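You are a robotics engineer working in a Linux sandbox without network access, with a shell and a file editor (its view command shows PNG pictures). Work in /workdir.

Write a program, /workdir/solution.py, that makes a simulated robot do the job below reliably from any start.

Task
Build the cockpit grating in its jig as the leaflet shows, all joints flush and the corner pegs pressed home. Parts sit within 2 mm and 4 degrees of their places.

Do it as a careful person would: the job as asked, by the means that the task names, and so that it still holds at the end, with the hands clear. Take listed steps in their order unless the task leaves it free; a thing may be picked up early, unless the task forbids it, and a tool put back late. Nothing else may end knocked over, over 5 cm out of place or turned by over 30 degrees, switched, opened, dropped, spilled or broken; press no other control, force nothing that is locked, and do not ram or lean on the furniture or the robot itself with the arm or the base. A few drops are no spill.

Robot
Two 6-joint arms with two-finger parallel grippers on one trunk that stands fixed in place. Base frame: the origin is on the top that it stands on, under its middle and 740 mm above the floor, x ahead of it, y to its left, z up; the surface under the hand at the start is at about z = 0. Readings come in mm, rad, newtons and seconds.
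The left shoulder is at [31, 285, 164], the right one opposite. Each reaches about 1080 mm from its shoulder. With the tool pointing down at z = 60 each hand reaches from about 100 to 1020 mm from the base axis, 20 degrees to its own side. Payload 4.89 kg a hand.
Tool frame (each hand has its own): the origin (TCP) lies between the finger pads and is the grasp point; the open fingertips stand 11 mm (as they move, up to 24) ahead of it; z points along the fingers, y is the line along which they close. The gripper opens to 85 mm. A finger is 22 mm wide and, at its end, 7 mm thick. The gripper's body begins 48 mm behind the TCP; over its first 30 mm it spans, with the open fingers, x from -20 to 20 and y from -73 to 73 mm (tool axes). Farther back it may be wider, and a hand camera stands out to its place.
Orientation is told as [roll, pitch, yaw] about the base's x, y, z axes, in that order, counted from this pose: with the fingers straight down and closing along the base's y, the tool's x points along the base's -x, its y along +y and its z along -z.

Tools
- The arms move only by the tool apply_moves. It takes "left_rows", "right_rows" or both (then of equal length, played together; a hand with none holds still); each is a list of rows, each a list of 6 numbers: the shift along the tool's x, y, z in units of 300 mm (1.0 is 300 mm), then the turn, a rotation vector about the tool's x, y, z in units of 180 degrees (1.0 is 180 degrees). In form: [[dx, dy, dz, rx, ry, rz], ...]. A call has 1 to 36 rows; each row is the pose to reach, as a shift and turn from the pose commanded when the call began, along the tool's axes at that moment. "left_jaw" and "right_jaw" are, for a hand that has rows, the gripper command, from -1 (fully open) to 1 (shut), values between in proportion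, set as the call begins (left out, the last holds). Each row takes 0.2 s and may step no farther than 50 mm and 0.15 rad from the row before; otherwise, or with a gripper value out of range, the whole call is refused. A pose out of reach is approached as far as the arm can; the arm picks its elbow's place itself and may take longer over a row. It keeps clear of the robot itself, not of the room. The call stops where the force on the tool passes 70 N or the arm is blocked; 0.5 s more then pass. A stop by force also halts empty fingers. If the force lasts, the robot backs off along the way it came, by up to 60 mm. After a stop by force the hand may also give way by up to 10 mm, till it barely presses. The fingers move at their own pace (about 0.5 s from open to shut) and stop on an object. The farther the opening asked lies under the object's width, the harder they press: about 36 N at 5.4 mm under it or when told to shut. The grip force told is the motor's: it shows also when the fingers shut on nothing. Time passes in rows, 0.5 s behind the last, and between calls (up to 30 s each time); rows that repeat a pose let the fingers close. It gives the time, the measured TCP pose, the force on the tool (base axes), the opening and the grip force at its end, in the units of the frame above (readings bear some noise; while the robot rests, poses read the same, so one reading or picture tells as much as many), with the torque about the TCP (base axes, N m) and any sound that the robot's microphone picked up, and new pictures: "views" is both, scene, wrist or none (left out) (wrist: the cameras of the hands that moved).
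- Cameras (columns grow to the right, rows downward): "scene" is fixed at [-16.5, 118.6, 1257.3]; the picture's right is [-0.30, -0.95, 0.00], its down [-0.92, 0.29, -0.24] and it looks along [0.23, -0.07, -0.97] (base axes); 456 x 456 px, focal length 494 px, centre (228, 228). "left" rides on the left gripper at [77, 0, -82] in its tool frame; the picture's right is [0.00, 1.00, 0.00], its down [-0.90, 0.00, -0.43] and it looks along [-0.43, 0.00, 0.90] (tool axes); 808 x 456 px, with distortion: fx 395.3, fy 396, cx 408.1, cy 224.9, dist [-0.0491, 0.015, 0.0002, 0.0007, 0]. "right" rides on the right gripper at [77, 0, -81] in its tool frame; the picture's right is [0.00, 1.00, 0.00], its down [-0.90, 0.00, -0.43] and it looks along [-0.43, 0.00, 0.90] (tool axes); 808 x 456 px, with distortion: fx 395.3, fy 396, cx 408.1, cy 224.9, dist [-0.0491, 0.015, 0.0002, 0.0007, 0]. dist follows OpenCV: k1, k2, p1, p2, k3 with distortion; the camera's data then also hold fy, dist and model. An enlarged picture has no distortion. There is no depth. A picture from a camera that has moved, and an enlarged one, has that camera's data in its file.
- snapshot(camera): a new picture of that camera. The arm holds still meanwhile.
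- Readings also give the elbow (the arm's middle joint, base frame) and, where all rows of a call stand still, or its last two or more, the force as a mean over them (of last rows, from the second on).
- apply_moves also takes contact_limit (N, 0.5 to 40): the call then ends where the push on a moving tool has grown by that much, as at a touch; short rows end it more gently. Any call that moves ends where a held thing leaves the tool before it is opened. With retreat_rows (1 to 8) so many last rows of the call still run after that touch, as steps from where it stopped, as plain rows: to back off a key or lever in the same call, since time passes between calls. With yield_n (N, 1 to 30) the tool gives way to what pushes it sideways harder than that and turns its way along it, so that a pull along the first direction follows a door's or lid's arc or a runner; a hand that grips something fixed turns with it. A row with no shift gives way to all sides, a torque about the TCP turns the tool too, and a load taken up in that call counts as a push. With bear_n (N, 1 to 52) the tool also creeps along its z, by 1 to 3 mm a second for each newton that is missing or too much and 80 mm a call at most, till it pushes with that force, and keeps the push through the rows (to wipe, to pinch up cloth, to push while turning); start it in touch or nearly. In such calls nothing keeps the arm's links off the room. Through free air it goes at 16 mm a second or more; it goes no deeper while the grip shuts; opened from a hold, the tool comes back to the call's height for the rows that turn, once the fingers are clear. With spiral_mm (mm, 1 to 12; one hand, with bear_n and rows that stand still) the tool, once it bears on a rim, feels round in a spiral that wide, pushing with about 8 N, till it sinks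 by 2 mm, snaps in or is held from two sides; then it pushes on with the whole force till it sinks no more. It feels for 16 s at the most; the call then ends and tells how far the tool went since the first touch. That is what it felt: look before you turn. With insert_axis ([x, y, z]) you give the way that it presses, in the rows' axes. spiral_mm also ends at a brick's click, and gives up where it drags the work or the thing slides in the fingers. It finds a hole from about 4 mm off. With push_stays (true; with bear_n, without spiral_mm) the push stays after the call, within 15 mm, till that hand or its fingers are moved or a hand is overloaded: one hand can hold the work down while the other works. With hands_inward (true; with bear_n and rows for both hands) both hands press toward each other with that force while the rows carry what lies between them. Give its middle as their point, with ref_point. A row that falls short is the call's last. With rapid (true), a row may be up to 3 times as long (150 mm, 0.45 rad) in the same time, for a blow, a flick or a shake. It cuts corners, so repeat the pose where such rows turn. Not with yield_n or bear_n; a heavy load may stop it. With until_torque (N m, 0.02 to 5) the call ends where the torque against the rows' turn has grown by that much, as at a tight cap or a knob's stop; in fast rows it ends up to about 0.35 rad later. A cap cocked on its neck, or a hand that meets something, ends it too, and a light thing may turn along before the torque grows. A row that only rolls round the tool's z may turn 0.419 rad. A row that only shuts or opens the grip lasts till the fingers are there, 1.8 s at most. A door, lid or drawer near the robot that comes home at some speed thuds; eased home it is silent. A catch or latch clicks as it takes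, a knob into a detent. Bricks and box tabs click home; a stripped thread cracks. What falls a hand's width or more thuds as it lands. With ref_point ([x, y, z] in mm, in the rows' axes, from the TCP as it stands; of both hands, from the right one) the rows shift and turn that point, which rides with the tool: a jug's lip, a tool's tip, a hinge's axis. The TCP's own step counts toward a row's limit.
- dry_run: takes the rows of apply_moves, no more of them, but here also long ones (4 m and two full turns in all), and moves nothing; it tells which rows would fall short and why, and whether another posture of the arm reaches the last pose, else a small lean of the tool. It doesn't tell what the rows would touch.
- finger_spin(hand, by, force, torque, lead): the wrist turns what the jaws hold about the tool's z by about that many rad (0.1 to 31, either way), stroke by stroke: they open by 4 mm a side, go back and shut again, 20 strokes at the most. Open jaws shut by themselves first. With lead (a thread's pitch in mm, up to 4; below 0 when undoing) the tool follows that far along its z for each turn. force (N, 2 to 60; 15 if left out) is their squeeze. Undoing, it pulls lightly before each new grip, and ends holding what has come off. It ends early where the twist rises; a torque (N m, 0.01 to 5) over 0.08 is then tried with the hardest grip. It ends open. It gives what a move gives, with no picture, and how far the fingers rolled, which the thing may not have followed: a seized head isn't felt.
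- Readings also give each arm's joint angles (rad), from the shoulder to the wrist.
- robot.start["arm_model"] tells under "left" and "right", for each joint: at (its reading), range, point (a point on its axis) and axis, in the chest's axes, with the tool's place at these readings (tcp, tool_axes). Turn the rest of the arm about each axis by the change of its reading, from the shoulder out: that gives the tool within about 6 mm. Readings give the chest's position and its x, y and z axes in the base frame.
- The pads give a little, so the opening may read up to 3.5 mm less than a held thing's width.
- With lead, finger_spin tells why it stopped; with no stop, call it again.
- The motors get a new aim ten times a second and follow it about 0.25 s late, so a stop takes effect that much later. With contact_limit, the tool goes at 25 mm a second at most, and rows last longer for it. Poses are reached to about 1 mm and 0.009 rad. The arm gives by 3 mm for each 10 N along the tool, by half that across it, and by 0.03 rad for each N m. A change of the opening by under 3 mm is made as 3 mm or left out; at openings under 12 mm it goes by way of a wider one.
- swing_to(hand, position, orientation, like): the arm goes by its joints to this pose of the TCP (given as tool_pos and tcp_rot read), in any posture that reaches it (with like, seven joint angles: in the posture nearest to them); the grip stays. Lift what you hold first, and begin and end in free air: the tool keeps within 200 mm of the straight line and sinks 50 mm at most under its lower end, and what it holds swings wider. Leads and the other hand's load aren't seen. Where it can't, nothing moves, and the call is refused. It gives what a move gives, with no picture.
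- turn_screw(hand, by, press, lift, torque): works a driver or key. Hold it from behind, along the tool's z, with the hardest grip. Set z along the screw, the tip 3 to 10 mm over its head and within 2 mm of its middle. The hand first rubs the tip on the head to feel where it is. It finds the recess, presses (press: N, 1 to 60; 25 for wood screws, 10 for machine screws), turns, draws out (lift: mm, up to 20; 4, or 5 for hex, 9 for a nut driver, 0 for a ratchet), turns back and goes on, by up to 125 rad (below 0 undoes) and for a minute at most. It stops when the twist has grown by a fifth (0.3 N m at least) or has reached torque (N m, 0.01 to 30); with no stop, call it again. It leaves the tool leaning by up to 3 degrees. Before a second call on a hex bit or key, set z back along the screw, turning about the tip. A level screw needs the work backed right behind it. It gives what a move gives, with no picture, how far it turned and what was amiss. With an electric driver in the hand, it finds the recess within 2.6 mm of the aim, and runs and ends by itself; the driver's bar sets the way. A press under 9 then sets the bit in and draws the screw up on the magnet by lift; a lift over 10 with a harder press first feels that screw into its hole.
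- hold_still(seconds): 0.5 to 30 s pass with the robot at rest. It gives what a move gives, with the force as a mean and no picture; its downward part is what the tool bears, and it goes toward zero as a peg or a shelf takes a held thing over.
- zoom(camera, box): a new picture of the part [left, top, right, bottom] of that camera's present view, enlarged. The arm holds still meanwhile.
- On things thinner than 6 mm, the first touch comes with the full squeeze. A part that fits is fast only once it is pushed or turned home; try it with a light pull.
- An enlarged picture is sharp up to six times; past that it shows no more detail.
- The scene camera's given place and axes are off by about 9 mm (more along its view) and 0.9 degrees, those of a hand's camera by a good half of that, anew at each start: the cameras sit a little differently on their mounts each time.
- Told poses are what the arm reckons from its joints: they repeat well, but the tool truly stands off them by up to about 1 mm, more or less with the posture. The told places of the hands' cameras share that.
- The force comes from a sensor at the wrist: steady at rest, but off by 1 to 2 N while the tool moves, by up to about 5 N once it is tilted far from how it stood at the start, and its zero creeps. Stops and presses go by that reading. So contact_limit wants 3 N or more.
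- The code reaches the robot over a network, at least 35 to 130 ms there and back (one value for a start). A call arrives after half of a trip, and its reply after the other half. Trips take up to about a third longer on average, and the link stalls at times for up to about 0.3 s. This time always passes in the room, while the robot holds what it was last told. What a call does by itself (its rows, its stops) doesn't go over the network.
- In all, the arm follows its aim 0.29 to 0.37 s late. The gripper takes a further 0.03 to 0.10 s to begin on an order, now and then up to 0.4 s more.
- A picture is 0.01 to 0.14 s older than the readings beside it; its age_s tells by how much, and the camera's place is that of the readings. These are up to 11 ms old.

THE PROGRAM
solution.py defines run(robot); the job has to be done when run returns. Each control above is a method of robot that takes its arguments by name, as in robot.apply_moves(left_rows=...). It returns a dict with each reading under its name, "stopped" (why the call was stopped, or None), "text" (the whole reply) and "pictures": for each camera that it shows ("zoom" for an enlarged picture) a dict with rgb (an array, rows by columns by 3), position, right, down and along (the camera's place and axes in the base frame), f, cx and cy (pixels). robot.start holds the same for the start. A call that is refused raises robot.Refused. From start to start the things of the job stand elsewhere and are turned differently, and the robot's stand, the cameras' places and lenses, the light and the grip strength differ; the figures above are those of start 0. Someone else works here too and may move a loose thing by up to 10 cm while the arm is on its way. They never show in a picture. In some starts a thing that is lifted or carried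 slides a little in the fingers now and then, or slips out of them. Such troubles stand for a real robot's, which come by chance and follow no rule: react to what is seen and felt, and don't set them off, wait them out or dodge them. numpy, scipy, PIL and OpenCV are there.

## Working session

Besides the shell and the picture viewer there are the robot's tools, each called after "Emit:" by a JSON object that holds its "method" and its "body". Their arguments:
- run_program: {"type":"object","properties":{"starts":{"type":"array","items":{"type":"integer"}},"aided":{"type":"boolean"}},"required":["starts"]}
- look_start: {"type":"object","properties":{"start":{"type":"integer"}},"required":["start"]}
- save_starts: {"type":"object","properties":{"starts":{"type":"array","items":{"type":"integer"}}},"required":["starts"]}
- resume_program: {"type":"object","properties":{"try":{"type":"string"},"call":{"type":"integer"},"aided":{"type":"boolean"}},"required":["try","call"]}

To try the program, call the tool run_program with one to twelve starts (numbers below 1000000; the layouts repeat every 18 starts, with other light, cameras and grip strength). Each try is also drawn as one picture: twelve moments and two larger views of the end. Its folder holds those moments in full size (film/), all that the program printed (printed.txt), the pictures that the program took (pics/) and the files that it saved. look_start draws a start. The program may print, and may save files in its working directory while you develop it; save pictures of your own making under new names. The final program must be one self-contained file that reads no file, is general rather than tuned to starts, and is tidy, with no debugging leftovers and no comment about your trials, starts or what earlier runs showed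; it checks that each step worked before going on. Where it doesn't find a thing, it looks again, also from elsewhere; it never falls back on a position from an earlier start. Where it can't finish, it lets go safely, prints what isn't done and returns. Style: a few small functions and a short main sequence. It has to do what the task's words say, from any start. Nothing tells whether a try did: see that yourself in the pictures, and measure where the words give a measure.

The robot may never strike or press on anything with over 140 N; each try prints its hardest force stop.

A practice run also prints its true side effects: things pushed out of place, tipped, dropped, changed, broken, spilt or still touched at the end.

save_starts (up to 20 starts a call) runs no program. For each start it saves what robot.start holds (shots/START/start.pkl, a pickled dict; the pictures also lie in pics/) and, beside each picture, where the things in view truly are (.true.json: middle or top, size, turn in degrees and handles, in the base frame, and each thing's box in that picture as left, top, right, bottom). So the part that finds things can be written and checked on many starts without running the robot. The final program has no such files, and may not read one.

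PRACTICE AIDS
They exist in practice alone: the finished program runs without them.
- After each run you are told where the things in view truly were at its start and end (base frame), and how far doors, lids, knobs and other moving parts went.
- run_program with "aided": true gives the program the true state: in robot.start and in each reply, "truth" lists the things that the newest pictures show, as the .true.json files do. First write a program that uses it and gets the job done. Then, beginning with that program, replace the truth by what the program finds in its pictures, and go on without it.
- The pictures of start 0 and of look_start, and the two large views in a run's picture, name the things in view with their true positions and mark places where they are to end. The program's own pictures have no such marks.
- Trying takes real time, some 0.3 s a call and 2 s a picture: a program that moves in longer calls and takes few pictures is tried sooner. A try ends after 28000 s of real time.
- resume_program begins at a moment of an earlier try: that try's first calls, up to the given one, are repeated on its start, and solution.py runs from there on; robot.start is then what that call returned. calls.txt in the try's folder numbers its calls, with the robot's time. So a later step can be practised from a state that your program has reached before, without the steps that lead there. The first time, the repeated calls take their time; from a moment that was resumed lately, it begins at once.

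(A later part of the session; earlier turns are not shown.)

```bash
cd /workdir && wc -l src/*.py && cat src/a_head.py src/b_see.py
```

```text
  128 src/a_head.py
  254 src/b_see.py
  165 src/c_arm.py
  191 src/d_set.py
   30 src/dev.py
  153 src/e_plan.py
  134 src/f_take.py
  139 src/g_job.py
    8 src/x_res.py
 1202 total
"""Builds the cockpit grating in its jig.

Poses are 4 x 4 matrices in mm. A hand's frame has its origin at the TCP, z up the fingers and
x away from the camera. A part's frame has its origin under its middle and x along it. The jig's
frame lies on the middle of its plate, with x along the long parts.
"""
from collections import namedtuple
from contextlib import suppress
from functools import partial
from itertools import chain

import cv2
import numpy as np
from numpy.linalg import inv, norm
from scipy.optimize import least_squares
from scipy.spatial.transform import Rotation


class Trouble(Exception):
    """A step did not work, but may the next time."""


class Failure(Exception):
    """The job can't be finished."""


# ---------------------------------------------------------------- geometry

def frame(x=0.0, y=0.0, z=0.0, roll=0.0, pitch=0.0, yaw=0.0):
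    pose = np.eye(4)
    pose[:3, :3] = Rotation.from_euler("xyz", [roll, pitch, yaw]).as_matrix()
    pose[:3, 3] = x, y, z
    return pose


def numbers(pose):
    """The arguments of frame() that give this pose."""
    return np.r_[pose[:3, 3], Rotation.from_matrix(pose[:3, :3]).as_euler("xyz")]


ACROSS = np.pi / 2
FLIP = frame(yaw=np.pi)


def carry(pose, points):
    return np.asarray(points, float) @ pose[:3, :3].T + pose[:3, 3]


def above(pose, height):
    return frame(z=height) @ pose


def apart(one, other):
    """The distance between two poses, seen from above."""
    return norm((one - other)[:2, 3])


def gap(one, other):
    """About how far two poses differ, a turn counting as at 100 mm from their origins."""
    return norm((one - other)[:3] * [70, 70, 70, 1])


def box(x, y, length, width, low, high, chamfer=0.0):
    """The corners of a box whose top edges are chamfered."""
    return np.array([(x + a * (length / 2 - c), y + b * (width / 2 - c), z)
                     for z, c in ((low, 0), (high - chamfer, 0), (high, chamfer))
                     for a in (-1, 1) for b in (-1, 1)], float)


def long_shape(width):
    teeth = [box(x, 0, 21.4, width, 10, 20, 0.8) for x in range(-100, 101, 40)]
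    return [box(0, 0, 278, width, 0, 10)] + teeth


def short_shape(width):
    teeth = [box(x, 0, 21.4, width, 0, 10) for x in range(-60, 61, 40)]
    return [box(0, 0, 198, width, 10, 20)] + teeth


def peg_shape():
    turn = np.linspace(0, 2 * np.pi, 24, endpoint=False)
    return [np.array([(r * np.cos(a), r * np.sin(a), z)
                      for z, r in ((0, 4), (1, 5), (31, 5), (32, 4)) for a in turn])]


# ---------------------------------------------------------------- the kit

# roll: the quarter turns by which a part lies on the wrong face
Kind = namedtuple("Kind", "name colour length width height shape roll", defaults=[0])
LONG_RAIL = Kind("long frame rail", "mahogany", 278, 28, 20, long_shape(28))
LONG_BATTEN = Kind("long batten", "teak", 278, 18, 20, long_shape(18))
SHORT_RAIL = Kind("short frame rail", "mahogany", 198, 28, 20, short_shape(28))
SHORT_BATTEN = Kind("short batten", "teak", 198, 18, 20, short_shape(18))
ASH_BATTEN = Kind("ash batten", "ash", 198, 18, 20, short_shape(18))
PEG = Kind("corner peg", "ash", 10, 10, 32, peg_shape())
LYING_PEG = Kind(PEG.name, "ash", 32, 10, 10, [carry(frame(-16, 0, 5, pitch=ACROSS), *PEG.shape)], 1)

PLATE_TOP, GRATING_TOP = 15.0, 35.0
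JIG = Kind("jig", "white", 309, 229, 7,
           [box(a * 100, b * y, 18, size, 0, 6.7, 1.5) for a in (-1, 1) for b in (-1, 1)
            for y, size in ((20, 21.25), (60, 21.25), (105.6, 12.4))]
           + [box(a * 145.6, 0, 12.4, 198, 0, 7, 2) for a in (-1, 1)])

# log(red / green) and log(green / blue), counted from those of the mat
COLOURS = {"mat": (0.0, 0.0), "white": (0.32, -0.20), "ash": (0.41, 0.04),
           "teak": (0.69, 0.37), "mahogany": (0.86, -0.05)}

LEAFLET = ([(LONG_RAIL, frame(0, y)) for y in (-85, 85)]
           + [(LONG_BATTEN, frame(0, y)) for y in (-40, 0, 40)]
           + [(SHORT_RAIL, frame(x, yaw=ACROSS)) for x in (125, -125)]
           + [(SHORT_BATTEN, frame(x, yaw=ACROSS)) for x in (80, 0, -80)]
           + [(ASH_BATTEN, frame(x, yaw=ACROSS)) for x in (40, -40)]
           + [(PEG, frame(x, y, 2)) for x in (125, -125) for y in (-85, 85)])


def rolled(kind, quarters):
    """A kind as it lies after so many quarter turns about its length."""
    if quarters % 4 == 0 or kind is LYING_PEG:
        return kind
    width, height = (kind.height, kind.width) if quarters % 2 else (kind.width, kind.height)
    turn = frame(z=height / 2, roll=quarters * np.pi / 2) @ frame(z=-kind.height / 2)
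    return kind._replace(width=width, height=height, roll=(kind.roll + quarters) % 4,
                         shape=[carry(turn, corners) for corners in kind.shape])


def heights(kind, pose):
    """The heights of all corners of a part."""
    return carry(pose, np.concatenate(kind.shape))[:, 2]

# ---------------------------------------------------------------- seeing

class View:
    """One picture of a hand's camera, freed of distortion."""

    def __init__(self, arm, picture):
        self.arm, self.hand, self.opening = arm, arm.pose, arm.opening
        self.lens = np.array([[picture["f"], 0, picture["cx"]],
                              [0, picture.get("fy", picture["f"]), picture["cy"]], [0, 0, 1]])
        rgb = picture["rgb"].astype(np.float32)
        if "dist" in picture:
            rgb = cv2.undistort(rgb, self.lens, np.asarray(picture["dist"], float))
        self.told = frame(*picture["position"])
        axes = np.c_[picture["right"], picture["down"], picture["along"]]
        self.told[:3, :3] = Rotation.from_matrix(axes).as_matrix()
        rgb = cv2.GaussianBlur(rgb, (0, 0), 0.6)
        self.light = rgb.mean(axis=2)
        self.tint = -np.diff(np.log(rgb + 4), axis=2)

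    @property
    def camera(self):
        return self.told @ self.arm.mount_error

    def pixels(self, pose, points):
        seen = carry(inv(self.camera) @ pose, points) @ self.lens.T
        return seen[:, :2] / np.maximum(seen[:, 2:], 5)

    def cover(self, pose, shape):
        """The pixels that a shape at this pose covers."""
        mask = np.zeros(self.light.shape, np.uint8)
        for corners in shape:
            hull = cv2.convexHull(np.int32(np.round(self.pixels(pose, corners) * 16)))
            cv2.fillConvexPoly(mask, hull, 1, shift=4)
        return mask > 0

    def clear(self, colour):
        """The pixels that neither the fingers nor the built parts of a colour take up."""
        inner, tip = self.opening / 2 - 1.5, -reach_of_tips(self.opening)
        fingers = [box(0, side * (inner + thick / 2), wide, thick, tip + low, tip + high)
                   for side in (-1, 1)
                   for wide, thick, low, high in ((25, 10, -1, 12), (25, 16, 8, 45), (34, 45, 40, 60))]
        built = [carry(self.arm.jig @ place, corners) for kind, place in self.arm.bench.built
                 if kind.colour == colour for corners in kind.shape]
        mask = cv2.dilate(np.uint8(self.cover(np.eye(4), built)), np.ones((7, 7))) == 0
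        mask &= ~self.cover(self.hand, fingers)
        mask[:4] = mask[-4:] = mask[:, :4] = mask[:, -4:] = False
        return mask

    def likeness(self, colour):
        """1 where a pixel has this colour, falling to 0 at any other known one."""
        if colour == "dark":
            return 1 - self.light / np.percentile(self.light, 90)
        own = np.float32(COLOURS[colour])
        off = self.tint - self.arm.mat_tint - own
        others = [np.float32(c) - own for name, c in COLOURS.items() if name != colour]
        return np.clip(1 - np.max([off @ c / (c @ c) for c in others], axis=0), 0, 1)


def sample(image, pixels):
    grid = np.float32(pixels).reshape(len(pixels), -1, 2)
    return cv2.remap(np.float32(image), grid, None, cv2.INTER_LINEAR).reshape(pixels.shape[:-1])


def outline(view, shape, pose, clear):
    """Points on the visible outline of a shape, and its outward normals in the picture."""
    points, normals = [np.zeros((0, 3))], [np.zeros((0, 2))]
    for corners in shape:
        pixels = view.pixels(pose, corners)
        ring = cv2.convexHull(np.float32(pixels), returnPoints=False).ravel()
        sides = pixels[np.roll(ring, -1)] - pixels[ring]
        counts = np.diff(np.round(np.cumsum(norm(sides, axis=1)) / 3.5), prepend=0)
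        for a, b, along, count in zip(ring, np.roll(ring, -1), sides, np.int32(counts.clip(0, 80))):
            if count:
                share = (np.arange(count)[:, None] + 1) / (count + 1)
                points.append(corners[a] + share * (corners[b] - corners[a]))
                normals.append(np.tile([along[1], -along[0]] / norm(along), (count, 1)))
    points, normals = np.concatenate(points), np.concatenate(normals)
    if not len(points):
        return points, normals
    pixels = view.pixels(pose, points)
    keep = sample(clear, pixels) > 0.9
    keep &= sample(view.cover(pose, shape), pixels + 2.5 * normals) < 0.1
    return points[keep], normals[keep]


Edges = namedtuple("Edges", "points normals pixels found")


def find_edges(view, shape, pose, likeness, clear, reach, swell):
    """Where the picture's likeness drops, within reach pixels of the shape's swollen outline."""
    points, normals = outline(view, shape, pose, clear)
    if not len(points):
        return Edges(points, normals, normals, np.zeros(0, bool))
    pixels, span = view.pixels(pose, points) + swell * normals, max(6, int(reach))
    steps = np.arange(-4 * reach - 2 * span, 4 * reach + 2 * span + 1) / 4
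    line = pixels[:, None] + steps[None, :, None] * normals[:, None]
    beside = normals[:, None, ::-1] * [1, -1]
    total = np.cumsum(np.mean([sample(likeness, line + k * beside) for k in (-1, 0, 1)], 0), 1)
    drop = (2 * total[:, span:-span] - total[:, :-2 * span] - total[:, 2 * span:]) / span
    steps = steps[span:-span] + 1 / 8
    drop *= sample(clear, line)[:, span:-span]
    best = np.argmax(drop * (1 - 0.3 * np.abs(steps) / reach), axis=1)
    peak = drop[np.arange(len(best)), best]
    weight = np.clip(drop - 0.5 * peak[:, None], 0, None) + 1e-9
    weight *= np.abs(steps - steps[best, None]) <= span / 4
    shift = weight @ steps / weight.sum(axis=1)
    found = (peak > 0.1) & (np.abs(shift) <= reach)
    return Edges(points, normals, pixels + shift[:, None] * normals, found)


def misfit(view, pose, edges):
    """How far the found edges lie from the outline, in pixels."""
    off = ((view.pixels(pose, edges.points) - edges.pixels) * edges.normals).sum(axis=1)
    return np.where(edges.found, off, 0)


Fit = namedtuple("Fit", "kind pose points errors")


def fit(views, kind, pose, spread, reaches, colour=None):
    """Moves a pose, by about the spread, till the kind's outline lies on the pictures' edges.
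    The errors tell how many pixels each point of the outline stays from an edge."""
    maps = [(view.likeness(colour or kind.colour), view.clear(kind.colour)) for view in views]
    change = np.zeros(7)  # in units of the spread, then the outline's swell in pixels

    def moved(c):
        return pose @ frame(*c[:6] * spread)

    def off(c):
        return np.concatenate([misfit(view, moved(c), edge) + c[6] * edge.found
                               for view, edge in zip(views, edges)])

    for reach in reaches:
        edges = [find_edges(view, kind.shape, moved(change), *pair, reach, change[6])
                 for view, pair in zip(views, maps)]
        slope = np.array([off(change + 0.01 * d) - off(change) for d in np.eye(7)]).T / 0.01
        for scale in (reach, reach / 3, reach / 5, reach / 5):
            error = off(change)
            weighted = slope.T * 2 / (1 + (error / scale) ** 2)
            change -= np.linalg.solve(weighted @ slope + np.eye(7), weighted @ error + change)
    points, _, _, found = (np.concatenate(column) for column in zip(*edges))
    return Fit(kind, moved(change), points, np.where(found, np.abs(off(change)), np.inf))


def quality(match):
    """About the share of a fit's outline that lies right on edges."""
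    return np.exp(-match.errors ** 2 / 2).sum() / (len(match.errors) + 5)


def agrees(match):
    """Whether both sides of a fit's outline lie on edges, and what is in view of its ends."""
    x, y, on_edge = *match.points[:, :2].T, match.errors < 2.2
    at_end = np.abs(x) > match.kind.length / 2 - 0.01 - (match.kind is LYING_PEG)
    ends = [on_edge[at_end & (x * sign > 0)] for sign in (-1, 1)]
    sides = [on_edge[~at_end & (y * sign > 0)] for sign in (-1, 1)]
    return (all(len(end) < 2 or end.mean() >= 0.4 for end in ends)
            and all(len(side) > 2 and side.mean() > 0.5 for side in sides))


def plan_view(views, colour, corner, size, cell):
    """A map of a colour in the plane z = 0 of the pose corner, from the steepest view of each
    cell; rows run along y. Cells that no view shows are NaN."""
    plan, steepest = np.full(size[::-1], np.nan, np.float32), np.zeros(size[::-1])
    x, y = np.meshgrid(np.arange(size[0]) * cell, np.arange(size[1]) * cell)
    cells = np.c_[x.ravel(), y.ravel(), np.zeros(x.size)]
    for view in views:
        pixels = view.pixels(corner, cells).reshape(*x.shape, 2)
        eye = (inv(corner) @ view.camera)[:3, 3]
        steep = eye[2] / np.hypot(np.hypot(x - eye[0], y - eye[1]), eye[2])
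        better = (sample(view.clear(colour), pixels) > 0.9) & (steep > np.maximum(steepest, 0.6))
        plan[better] = sample(view.likeness(colour), pixels)[better]
        steepest[better] = steep[better]
    return plan


def search(views, kind, centre, half):
    """Likely poses of things of a kind, level with a centre and within half (x, y) of it."""
    cell = 1.0 if kind is LYING_PEG else 2.0
    corner = frame(*centre[:3, 3] + [-half[0], -half[1], kind.height / 2])
    size = int(2 * half[0] / cell), int(2 * half[1] / cell)
    plan = plan_view(views, kind.colour, corner, size, cell)
    mask, unseen = np.uint8(plan > 0.5), np.isnan(plan)
    patches = mask | unseen & cv2.dilate(mask, np.ones((21, 21)))
    found = []
    for left, top, wide, high, area in cv2.connectedComponentsWithStats(patches)[2][1:]:
        if area * cell ** 2 > 0.4 * kind.length * kind.width:
            found += bars(np.float32(np.dstack([mask, ~unseen])), kind, cell,
                          np.array([left + wide / 2, top + high / 2]), np.hypot(wide, high))
    poses = []
    for _, place, yaw in sorted(found, key=lambda bar: -bar[0]):
        pose = corner @ frame(*place * cell, -kind.height / 2, yaw=yaw)
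        offsets = [np.abs((inv(other) @ pose)[:2, 3]) for other in poses]
        if not any(x < kind.length / 2 and y < kind.width for x, y in offsets):
            poses.append(pose)
    return [pose for pose in poses if pose[0, 3] < views[0].arm.bench.foot(pose[1, 3], 5) + 15]


def bars(maps, kind, cell, middle, extent):
    """Rectangles of a kind's size that a colour fills, where it is seen, and does not run past:
    their score, place and yaw. The maps tell where the colour is, and what is seen."""
    def mean(image, length, width):
        return cv2.blur(image, (int(length / cell) | 1, int(width / cell) | 1))

    margin = 3 + kind.height / 5
    core = min(kind.width, kind.height)  # it may lie on its side
    side = int(extent + 4 * margin / cell)
    ends, sides = (int((size / 2 + margin + 2) / cell) for size in (kind.length, kind.width))
    for yaw in np.radians(np.arange(-90, 90, 10 if kind is LYING_PEG else 2)):
        turn = frame(yaw=yaw)[:2, :2]
        warp = np.c_[turn, middle - turn @ [side / 2, side / 2]]
        mask, seen = cv2.split(cv2.warpAffine(maps, warp, (side, side),
                                              flags=cv2.WARP_INVERSE_MAP | cv2.INTER_LINEAR))
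        across, along = mean(mask, 5, core), mean(mask, kind.length, 5)
        seen = np.maximum(mean(seen, kind.length, core), 0.5)
        score = (mean(mask, kind.length, core) / seen - 0.1 * (1 - seen)
                 - 0.5 * np.maximum(np.roll(across, ends, 1), np.roll(across, -ends, 1))
                 - 0.3 * (np.roll(along, sides, 0) + np.roll(along, -sides, 0)))
        if score.max() > 0.58:
            score = mean(score, 5, 5)
            peaks = (score > 0.56) & (score == cv2.dilate(score, np.ones((9, 9))))
            for row, column in np.argwhere(peaks):
                yield score[row, column], warp @ [column, row, 1], yaw


ANYHOW = np.array([6, 6, 8, 0.1, 0.08, 0.06])


def identify(views, kind, guess):
    """The best fit of a part near a guess, on whichever of its faces it lies."""
    matches = [fit(views, rolled(kind, quarters), guess, ANYHOW, (12, 8, 4, 2))
               for quarters in range(1 if kind is LYING_PEG else 4)]
    return max(matches, key=lambda match: quality(match) - 0.03 * bool(match.kind.roll))


def likely(views, kind):
    """The few poses on the whole bench at which a thing of a kind most likely lies."""
    def rating(guess):
        nearest = sorted(views, key=lambda view: apart(view.camera, guess))[:3]
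        return max(quality(identify([view], kind, guess)) for view in nearest)

    return sorted(search(views, kind, frame(380), (350, 890)), key=rating, reverse=True)[:6]


def plates(views):
    """The poses of white patches of the jig's size, with x toward the robot's left."""
    corner = frame(100, -800, PLATE_TOP)
    white = np.uint8(plan_view(views, JIG.colour, corner, (260, 800), 2) > 0.5)
    for step, size in ((cv2.MORPH_CLOSE, 5), (cv2.MORPH_OPEN, 21)):
        white = cv2.morphologyEx(white, step, np.ones((size, size)))
    for patch in cv2.findContours(white, cv2.RETR_EXTERNAL, cv2.CHAIN_APPROX_SIMPLE)[0]:
        (x, y), (one, other), angle = cv2.minAreaRect(2 * patch)
        if np.abs(np.sort([one, other]) - [JIG.width, JIG.length]).max() < 40:
            yield corner @ frame(x, y, yaw=np.radians((angle + 90 * (one < other)) % 180))
```

```bash
cd /workdir && cat src/c_arm.py src/d_set.py
```

```text
# ---------------------------------------------------------------- moving

DOWN = 0.44  # the hand's pitch at which its camera looks straight down
TCP = np.zeros(3)
CAMERA = np.array([-77.0, 0.0, 82.0])
WRIST_OFFSET = 133.0  # how far the wrist stands beside the plane of the arm
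NEAREST, FARTHEST = 270.0, 880.0  # from its own base that an upright hand can work
ROOMY = 480.0  # the x up to which a raised hand is clear of the leaflet
WIDE = 85.0


def reach_of_tips(opening):
    """How far the fingertips stand ahead of the TCP."""
    return float(np.interp(opening, [0, 20, 30, 40, 60, 85], [24.1, 24.1, 23.6, 22.6, 19, 10.8]))


def camera_at(x, y, z, pitch=DOWN, yaw=0.0):
    """The pose of a hand whose camera is at this place."""
    return frame(x, y, z, 0, pitch, yaw) @ frame(*-CAMERA)


class Arm:
    def __init__(self, bench, robot, name):
        self.bench, self.robot, self.name = bench, robot, name
        self.base = np.array(robot.start["arm_model"][name]["point"][0][:2])
        self.side = np.sign(self.base[1])
        self.read(robot.start)
        self.aim, self.parking = self.pose, frame(-230, self.side * 780, 480, yaw=self.side)
        self.mount_error, self.mat_tint, self.jig, self.plan = np.eye(4), None, None, None
        self.text = ''  #D

    def read(self, reply):
        self.pose = frame(*reply[self.name + "_tool_pos"], *reply[self.name + "_tcp_rot"])
        self.opening = reply[self.name + "_grip_width"]
        self.force = np.array(reply[self.name + "_contact_force"])  #D

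    def unwound(self, pose):
        """A pose's numbers, with the yaw counted within the range of the wrist."""
        *rest, yaw = numbers(pose)
        x, y = pose[:2, 3] - self.base
        heading = np.arctan2(y, x) + self.side * np.arcsin(min(1, WRIST_OFFSET / np.hypot(x, y)))
        return np.r_[rest, heading + (yaw - heading + np.pi) % (2 * np.pi) - np.pi]

    def path(self, goals, pivot, step, turn):
        """Poses a row apart, from the present aim through the goals. The pivot, a point in the
        hand's frame, goes straight."""
        knots = [np.r_[carry(pose, pivot), self.unwound(pose)[3:]] for pose in (self.aim, *goals)]
        poses = []
        for here, goal in zip(knots, knots[1:]):
            count = int(max(norm((goal - here)[:3]) / step, norm((goal - here)[3:]) / turn)) + 1
            poses += [frame(*p) @ inv(frame(*pivot)) for p in np.linspace(here, goal, count + 1)[1:]]
        return poses

    def rows(self, poses):
        """The poses as rows: shifts and turns from the present aim, along the tool's axes."""
        rows = [np.zeros(6)]
        for step in inv(self.aim) @ poses:
            turn = Rotation.from_matrix(step[:3, :3]).as_rotvec() / np.pi
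            if norm(turn - rows[-1][3:]) > 1:  # past half a turn
                turn *= 1 - 2 / norm(turn)
            rows.append(np.r_[step[:3, 3] / 300, turn])
        return {self.name + "_rows": (np.array(rows[1:]) * [-1, 1, -1, -1, 1, -1]).tolist()}

    def reaches(self, *goals, pivot=TCP):
        """Whether the arm could go through these goals."""
        try:
            reply = self.robot.dry_run(**self.rows(self.path(goals, pivot, 400, 0.8)))
        except self.robot.Refused as refusal:
            P("refused", refusal)  #D
            return False
        if "every row is in reach" not in reply["text"]: P("  dry", self.name, reply["text"][27:150])  #D
        return "every row is in reach" in reply["text"]

    def play(self, poses, **options):
        """One call of rows. Gives why it was stopped, or None."""
        try:
            reply = self.robot.apply_moves(**self.rows(poses), **options)
        except self.robot.Refused as refusal:
            raise Trouble(f"a move was refused: {refusal}") from refusal
        self.read(reply)
        self.text = reply["text"]  #D
        if "leant" in self.text: P("TROUBLE LEANT", self.pose, [l for l in self.text.split("\n") if "leant" in l])  #D
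        if reply["stopped"] and "limit" not in str(options): P("TROUBLE STOP", self.pose, list(options), reply["stopped"][:80])  #D
        elif "stops so far" in self.text and not hasattr(self.bench, "st"): self.bench.st = P("TROUBLE FORCE", self.pose, list(options), reply["stopped"])  #D
        lag = numbers(inv(poses[-1]) @ self.pose)
        self.aim = poses[-1] @ frame(*lag / 4) if norm(lag) < 2.5 else self.pose
        if reply["stopped"]:
            self.aim = self.pose
        return reply["stopped"]

    def go(self, *goals, pivot=TCP, step=45, opening=None):
        """Goes through the goals in free air, and sets the fingers as it begins."""
        goals = goals or [self.aim]
        jaw = {} if opening is None else {self.name + "_jaw": max(-1.0, 1 - opening / 42.6)}
        poses, setbacks = list(goals), 0
        while poses:
            poses = self.path(poses, pivot, step, 0.11)
            leg, poses = poses[:24], poses[24:]
            stopped = self.play(leg if poses else leg + leg[-1:] * 2, **jaw)
            misses = [gap(self.pose, pose) for pose in leg]
            if stopped or misses[-1] > 5:
                if stopped or misses[-1] > 20 or "leant" in self.text: P(" held", self.pose, leg[-1], [l[:150] for l in self.text.split("\n") if not l.startswith(("left_", "right_", "time", "chest"))])  #D
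                setbacks += 1  # the arm may lag behind, or fall short of a row on the way
                poses = (leg[np.argmin(misses) + 1:] or leg[-1:]) + poses
            if stopped or setbacks > 6:
                raise Trouble(f"the {self.name} arm was held up: {stopped or 'out of reach'}")

    def trim(self, goal):
        """Goes to a goal as closely as the arm's steps allow."""
        self.go(goal)
        for _ in range(3):
            off = self.unwound(goal) - self.unwound(self.pose)
            off *= np.abs(off) > [0.6, 0.6, 0.7, 0.006, 0.006, 0.005]
            if not off.any():
                break
            self.go(frame(*numbers(self.aim) + off))

    def sink(self, depth, force=5):
        """Goes straight down till it touches. Gives whether it did."""
        poses = self.path([above(self.aim, -depth)], TCP, max(4, depth / 30), 0.11)
        return bool(self.play(poses + poses[-1:] * 2, contact_limit=force))

    def bear(self, force, rows=10, **options):
        """Presses straight down with this force."""
        down = self.aim[2, :3] * [1, -1, 1]
        return self.play([self.aim] * rows, bear_n=force, insert_axis=down.tolist(), **options)

    def way_to(self, goal):
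        """Goals that take the empty hand up, between its base and the leaflet, to a goal."""
        ends = [self.unwound(frame(min(0, ROOMY - pose[0, 3]), 0, max(0, 200 - pose[2, 3])) @ pose)
                for pose in (self.aim, goal)]
        knots = np.linspace(*ends, 2 + int(apart(self.aim, goal) / 150))
        for knot in knots[1:-1]:
            room = (NEAREST + 60) ** 2 - (knot[1] - self.base[1]) ** 2
            knot[0] = max(knot[0], self.base[0] + np.sqrt(room)) if room > 0 else knot[0]
        return [frame(*knot) for knot in knots] + [goal]

    def travel(self, goal, opening=WIDE):
        """Takes the empty hand to a goal. The fingers move only once they are clear of things."""
        if self.pose[2, 3] < 100:
            self.go(above(self.aim, 100 - self.pose[2, 3]))
        self.go(*self.way_to(goal), opening=opening)

    def parked(self):
        return apart(self.aim, self.parking) < 10

    def park(self):
        if not self.parked():
            self.travel(self.parking)

    def suits(self, pose):
        return NEAREST < norm(self.base - pose[:2, 3]) < FARTHEST

    def look(self):
        return View(self, self.robot.snapshot(camera=self.name)["pictures"][self.name])

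    def look_from(self, poses):
        """A view from the first of these poses that is in reach and has room."""
        for pose in poses:
            if self.bench.has_room(pose, 30) and self.reaches(*self.way_to(pose)):
                self.travel(pose)
                return self.look()
        raise Trouble(f"the {self.name} hand can't get there to look")


# ---------------------------------------------------------------- getting to know the bench

LANES = np.arange(-900, 900, 5)  # the y of the strips in which the bench is mapped


class Bench:
    """The two arms, the latest pictures of the whole bench, and what is built so far."""

    def __init__(self, robot):
        self.arms = [Arm(self, robot, name) for name in ("left", "right")]
        self.built, self.views, self.surveys = [], [], 0
        self.hints, self.last_seen, self.tried = {}, [], []
        self.backdrop, self.wall = np.full(LANES.shape, np.inf), np.inf

    def other(self, arm):
        return self.arms[arm is self.arms[0]]

    def use(self, arm):
        """Gives an arm the bench to itself."""
        self.other(arm).park()
        return arm

    def map_backdrop(self):
        """Finds where big things begin behind the jig: the leaflet, and in most lanes the wall."""
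        x = self.arms[0].jig[0, 3] + 140
        bare = np.fmax.reduce([mat_map([view], x, 400) for view in self.views])
        big = cv2.morphologyEx(np.uint8(bare < 0.5), cv2.MORPH_OPEN, np.ones((11, 11)))
        self.backdrop = x + 5 * np.argmax(np.c_[big, np.ones(len(LANES))], axis=1)
        self.wall = np.percentile(self.backdrop, 75)

    def foot(self, y, reach):
        """The least x at which the backdrop begins within a reach of this y."""
        return self.backdrop[np.abs(LANES - y) <= reach].min(initial=np.inf)

    def has_room(self, hand, margin=0):
        """Whether a hand and its wrist are clear of the wall, and of the leaflet that leans back."""
        balls = carry(hand, [(0, 0, -15), (0, 0, 50), CAMERA, (0, 0, 160), (0, 0, 270)])
        return all(x + radius < self.wall
                   and (z - radius > 270 or x + radius < self.foot(y, radius) + z / 2)
                   for (x, y, z), radius in zip(balls, np.array([18, 52, 38, 58, 65]) + margin))

    def survey(self):
        """Takes new pictures of the whole bench, from other places than the last time."""
        inward, lean = [(0, 0), (170, 0.1), (80, -0.08)][self.surveys % 3]
        self.views, self.hints, self.surveys = [], {}, self.surveys + 1
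        for arm in self.arms:
            self.use(arm)
            views = [arm.look_from(camera_at(x + out, arm.side * (y - inward), 430, pitch + lean)
                                   for out in (0, 50, 100))
                     for x, y, pitch in ((450, 200, 0.15), (290, 200, DOWN),
                                         (290, 600, DOWN), (450, 600, 0.15))]
            arm.mat_tint = mat_tint(views)
            self.views += views

    def spots(self, kind):
        """Where to look for a part of a kind: first where the last survey shows one."""
        for again in (False, True, True):
            if again:
                self.survey()
            if kind.name not in self.hints:
                self.hints[kind.name] = likely(self.views, kind)
            P(" hints", kind.name, *[h[:2, 3].round() for h in self.hints[kind.name]])  #D
            while self.hints.get(kind.name):
                yield self.hints[kind.name].pop(0)


def mat_map(views, x, length):
    """How like the bare mat each of the lanes looks, at every 5 mm from an x on."""
    return plan_view(views, "mat", frame(x, LANES[0]), (length // 5, len(LANES)), 5)


def mat_tint(views):
    """The commonest tint among the greenish ones."""
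    tints = np.concatenate([view.tint[::4, ::4][view.light[::4, ::4] > 40] for view in views])
    return np.median(tints[(tints[:, 0] < np.percentile(tints[:, 0], 40)) & (tints[:, 1] > 0)], 0)


def sight_jig(arm, guess, height):
    """Views of the jig from all round, each with the jig's pose as that view has it."""
    x, y = guess[:2, 3]
    spread = np.array([5, 5, 5, 0.01, 0.01, 0.02])
    for yaw, pitch, back, z in ((0, DOWN, -30, 340), (1.57, 0.1, 100, 260), (0, -0.3, 210, 200),
                                (-1.57, 0.1, 100, 260)):
        view = arm.look_from(camera_at(x - back * np.cos(a), y - back * np.sin(a), z + height, pitch, a)
                             for a in yaw - np.sign(yaw or arm.side) * np.array([0, 0.4, 0.8]))
        best = max((fit([view], JIG, frame(dx, dy) @ guess, spread, (14, 10, 6, 3, 2, 2), "dark")
                    for dx in (0, -10, 10) for dy in (0, -10, 10)), key=quality)
        P("  jig", quality(best), len(best.errors), inv(guess) @ best.pose)  #D
        if quality(best) > 0.55 and len(best.errors) > 80:
            yield view, best.pose


def calibrate(arm, sights):
    """Finds the jig, and how the camera truly sits on the hand. Gives whether the views agree."""
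    def poses(v):
        return frame(*v[:6]), frame(*v[6:9], yaw=v[9])

    def disagreement(v):
        error, jig = poses(v)
        offs = [numbers(inv(jig) @ view.told @ error @ inv(view.camera) @ pose)
                for view, pose in sights]
        return np.r_[(np.array(offs) * [1, 1, 1, 150, 150, 300]).ravel(), v[8] - PLATE_TOP]

    result = least_squares(disagreement, np.r_[np.zeros(6), numbers(sights[0][1])[[0, 1, 2, 5]]])
    P('cal', arm.name, len(sights), result.x[:3].round(1), result.x[6:].round(2), np.abs(result.fun).max().round(2))  #D
    if np.abs(result.fun).max() < 1.5:
        arm.mount_error, arm.jig = poses(result.x)
    return arm.jig is not None


def find_jig(bench, arm):
    """Lets an arm learn where the jig stands."""
    for height in (0, 40, 20):
        for guess in plates(bench.views):
            P(" plate", guess)  #D
            sights = list(sight_jig(bench.use(arm), guess, height))
            if len(sights) >= 3 and calibrate(arm, sights):
                return
        bench.survey()
    raise Failure("the jig is not to be found")


# ---------------------------------------------------------------- finding a part

ON_THE_MAT = np.array([4, 4, 1.5, 0, 0, 0.06])
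FROM_ABOVE = [(0, lean) for lean in (0, 0.15, -0.15, 0.3, -0.3, 0.45, -0.45, 0.6)]

Sight = namedtuple("Sight", "view kind pose")


def look_at(arm, spot, leans, distance):
    """A view of a spot from the first of these leans (about x and y) that the arm reaches."""
    return arm.look_from(frame(*spot[:2, 3], 0, *lean) @ camera_at(15, 0, distance)
                         for lean in leans)


def on_the_mat(pose):
    return pose[2, 3] == 0


def over_the_jig(arm, points, margin=0.0):
    offsets = np.abs(carry(inv(arm.jig), points)[..., :2]) - margin
    return (offsets < [JIG.length / 2, JIG.width / 2]).all(axis=-1)


def settled(match):
    """A fit's pose without its roll, and exactly on the mat where it lies there."""
    middle = frame(z=match.kind.height / 2)
    x, y, z, _, pitch, yaw = numbers(match.pose @ middle)
    if heights(match.kind, match.pose).max() < match.kind.height + 6:
        return frame(x, y, yaw=yaw)
    return frame(x, y, z, 0, pitch, yaw) @ inv(middle)


def examine(arm, kind, spot):
    """Looks for the part nearest to a spot from above, and then from its side, which shows on
    which face it lies and how high."""
    top = look_at(arm, spot, FROM_ABOVE, 400)
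    guesses = [pose for z in (0, 18, GRATING_TOP)
               for pose in search([top], kind, frame(*spot[:2, 3], z), (260, 260))]
    guesses.sort(key=lambda pose: apart(pose, spot) - 150 * over_the_jig(arm, pose[:3, 3])
                 + 100 * sum(apart(pose, grip) < 25 for grip in arm.bench.tried))
    first = next((guess for guess in guesses if quality(identify([top], kind, guess)) > 0.6), None)
    if first is None:
        P(" nothing at", spot, top.no)  #D
        raise Trouble("nothing like it lies there")
    axis = np.array([1, 0]) if kind is LYING_PEG else first[:2, 0]
    away = np.sign((first - arm.jig)[:2, 3] @ [axis[1], -axis[0]])  # lest the jig hide it
    side = look_at(arm, first, [0.55 * way * axis + [0, lean] for lean in (0, 0.2, -0.2, 0.4, -0.4)
                                for way in (away, -away)], 350)
    best = max((identify([top, side], kind, guess) for guess in guesses if apart(guess, first) < 40),
               key=quality)
    P(" examine", top.no, best.kind.roll, best.pose, quality(best), agrees(best))  #D
    pose = settled(best)
    afloat = not on_the_mat(pose) and heights(best.kind, pose).max() < PLATE_TOP + 8
    if afloat or not agrees(best) or quality(best) < 0.62:
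        raise Trouble("something else lies there")
    return Sight(top, best.kind, pose)


def locate(bench, kind):
    """Finds a part of a kind: where one was last seen, if so, or else anywhere on the bench."""
    for spot in chain(bench.last_seen, bench.spots(kind)):
        for arm in sorted(bench.arms, key=lambda arm: norm(arm.base - spot[:2, 3])):
            with suppress(Trouble):
                sight = examine(bench.use(arm), kind, spot)
                bench.last_seen = [sight.pose]
                return sight
    raise Failure(f"no further {kind.name} is to be seen")
```

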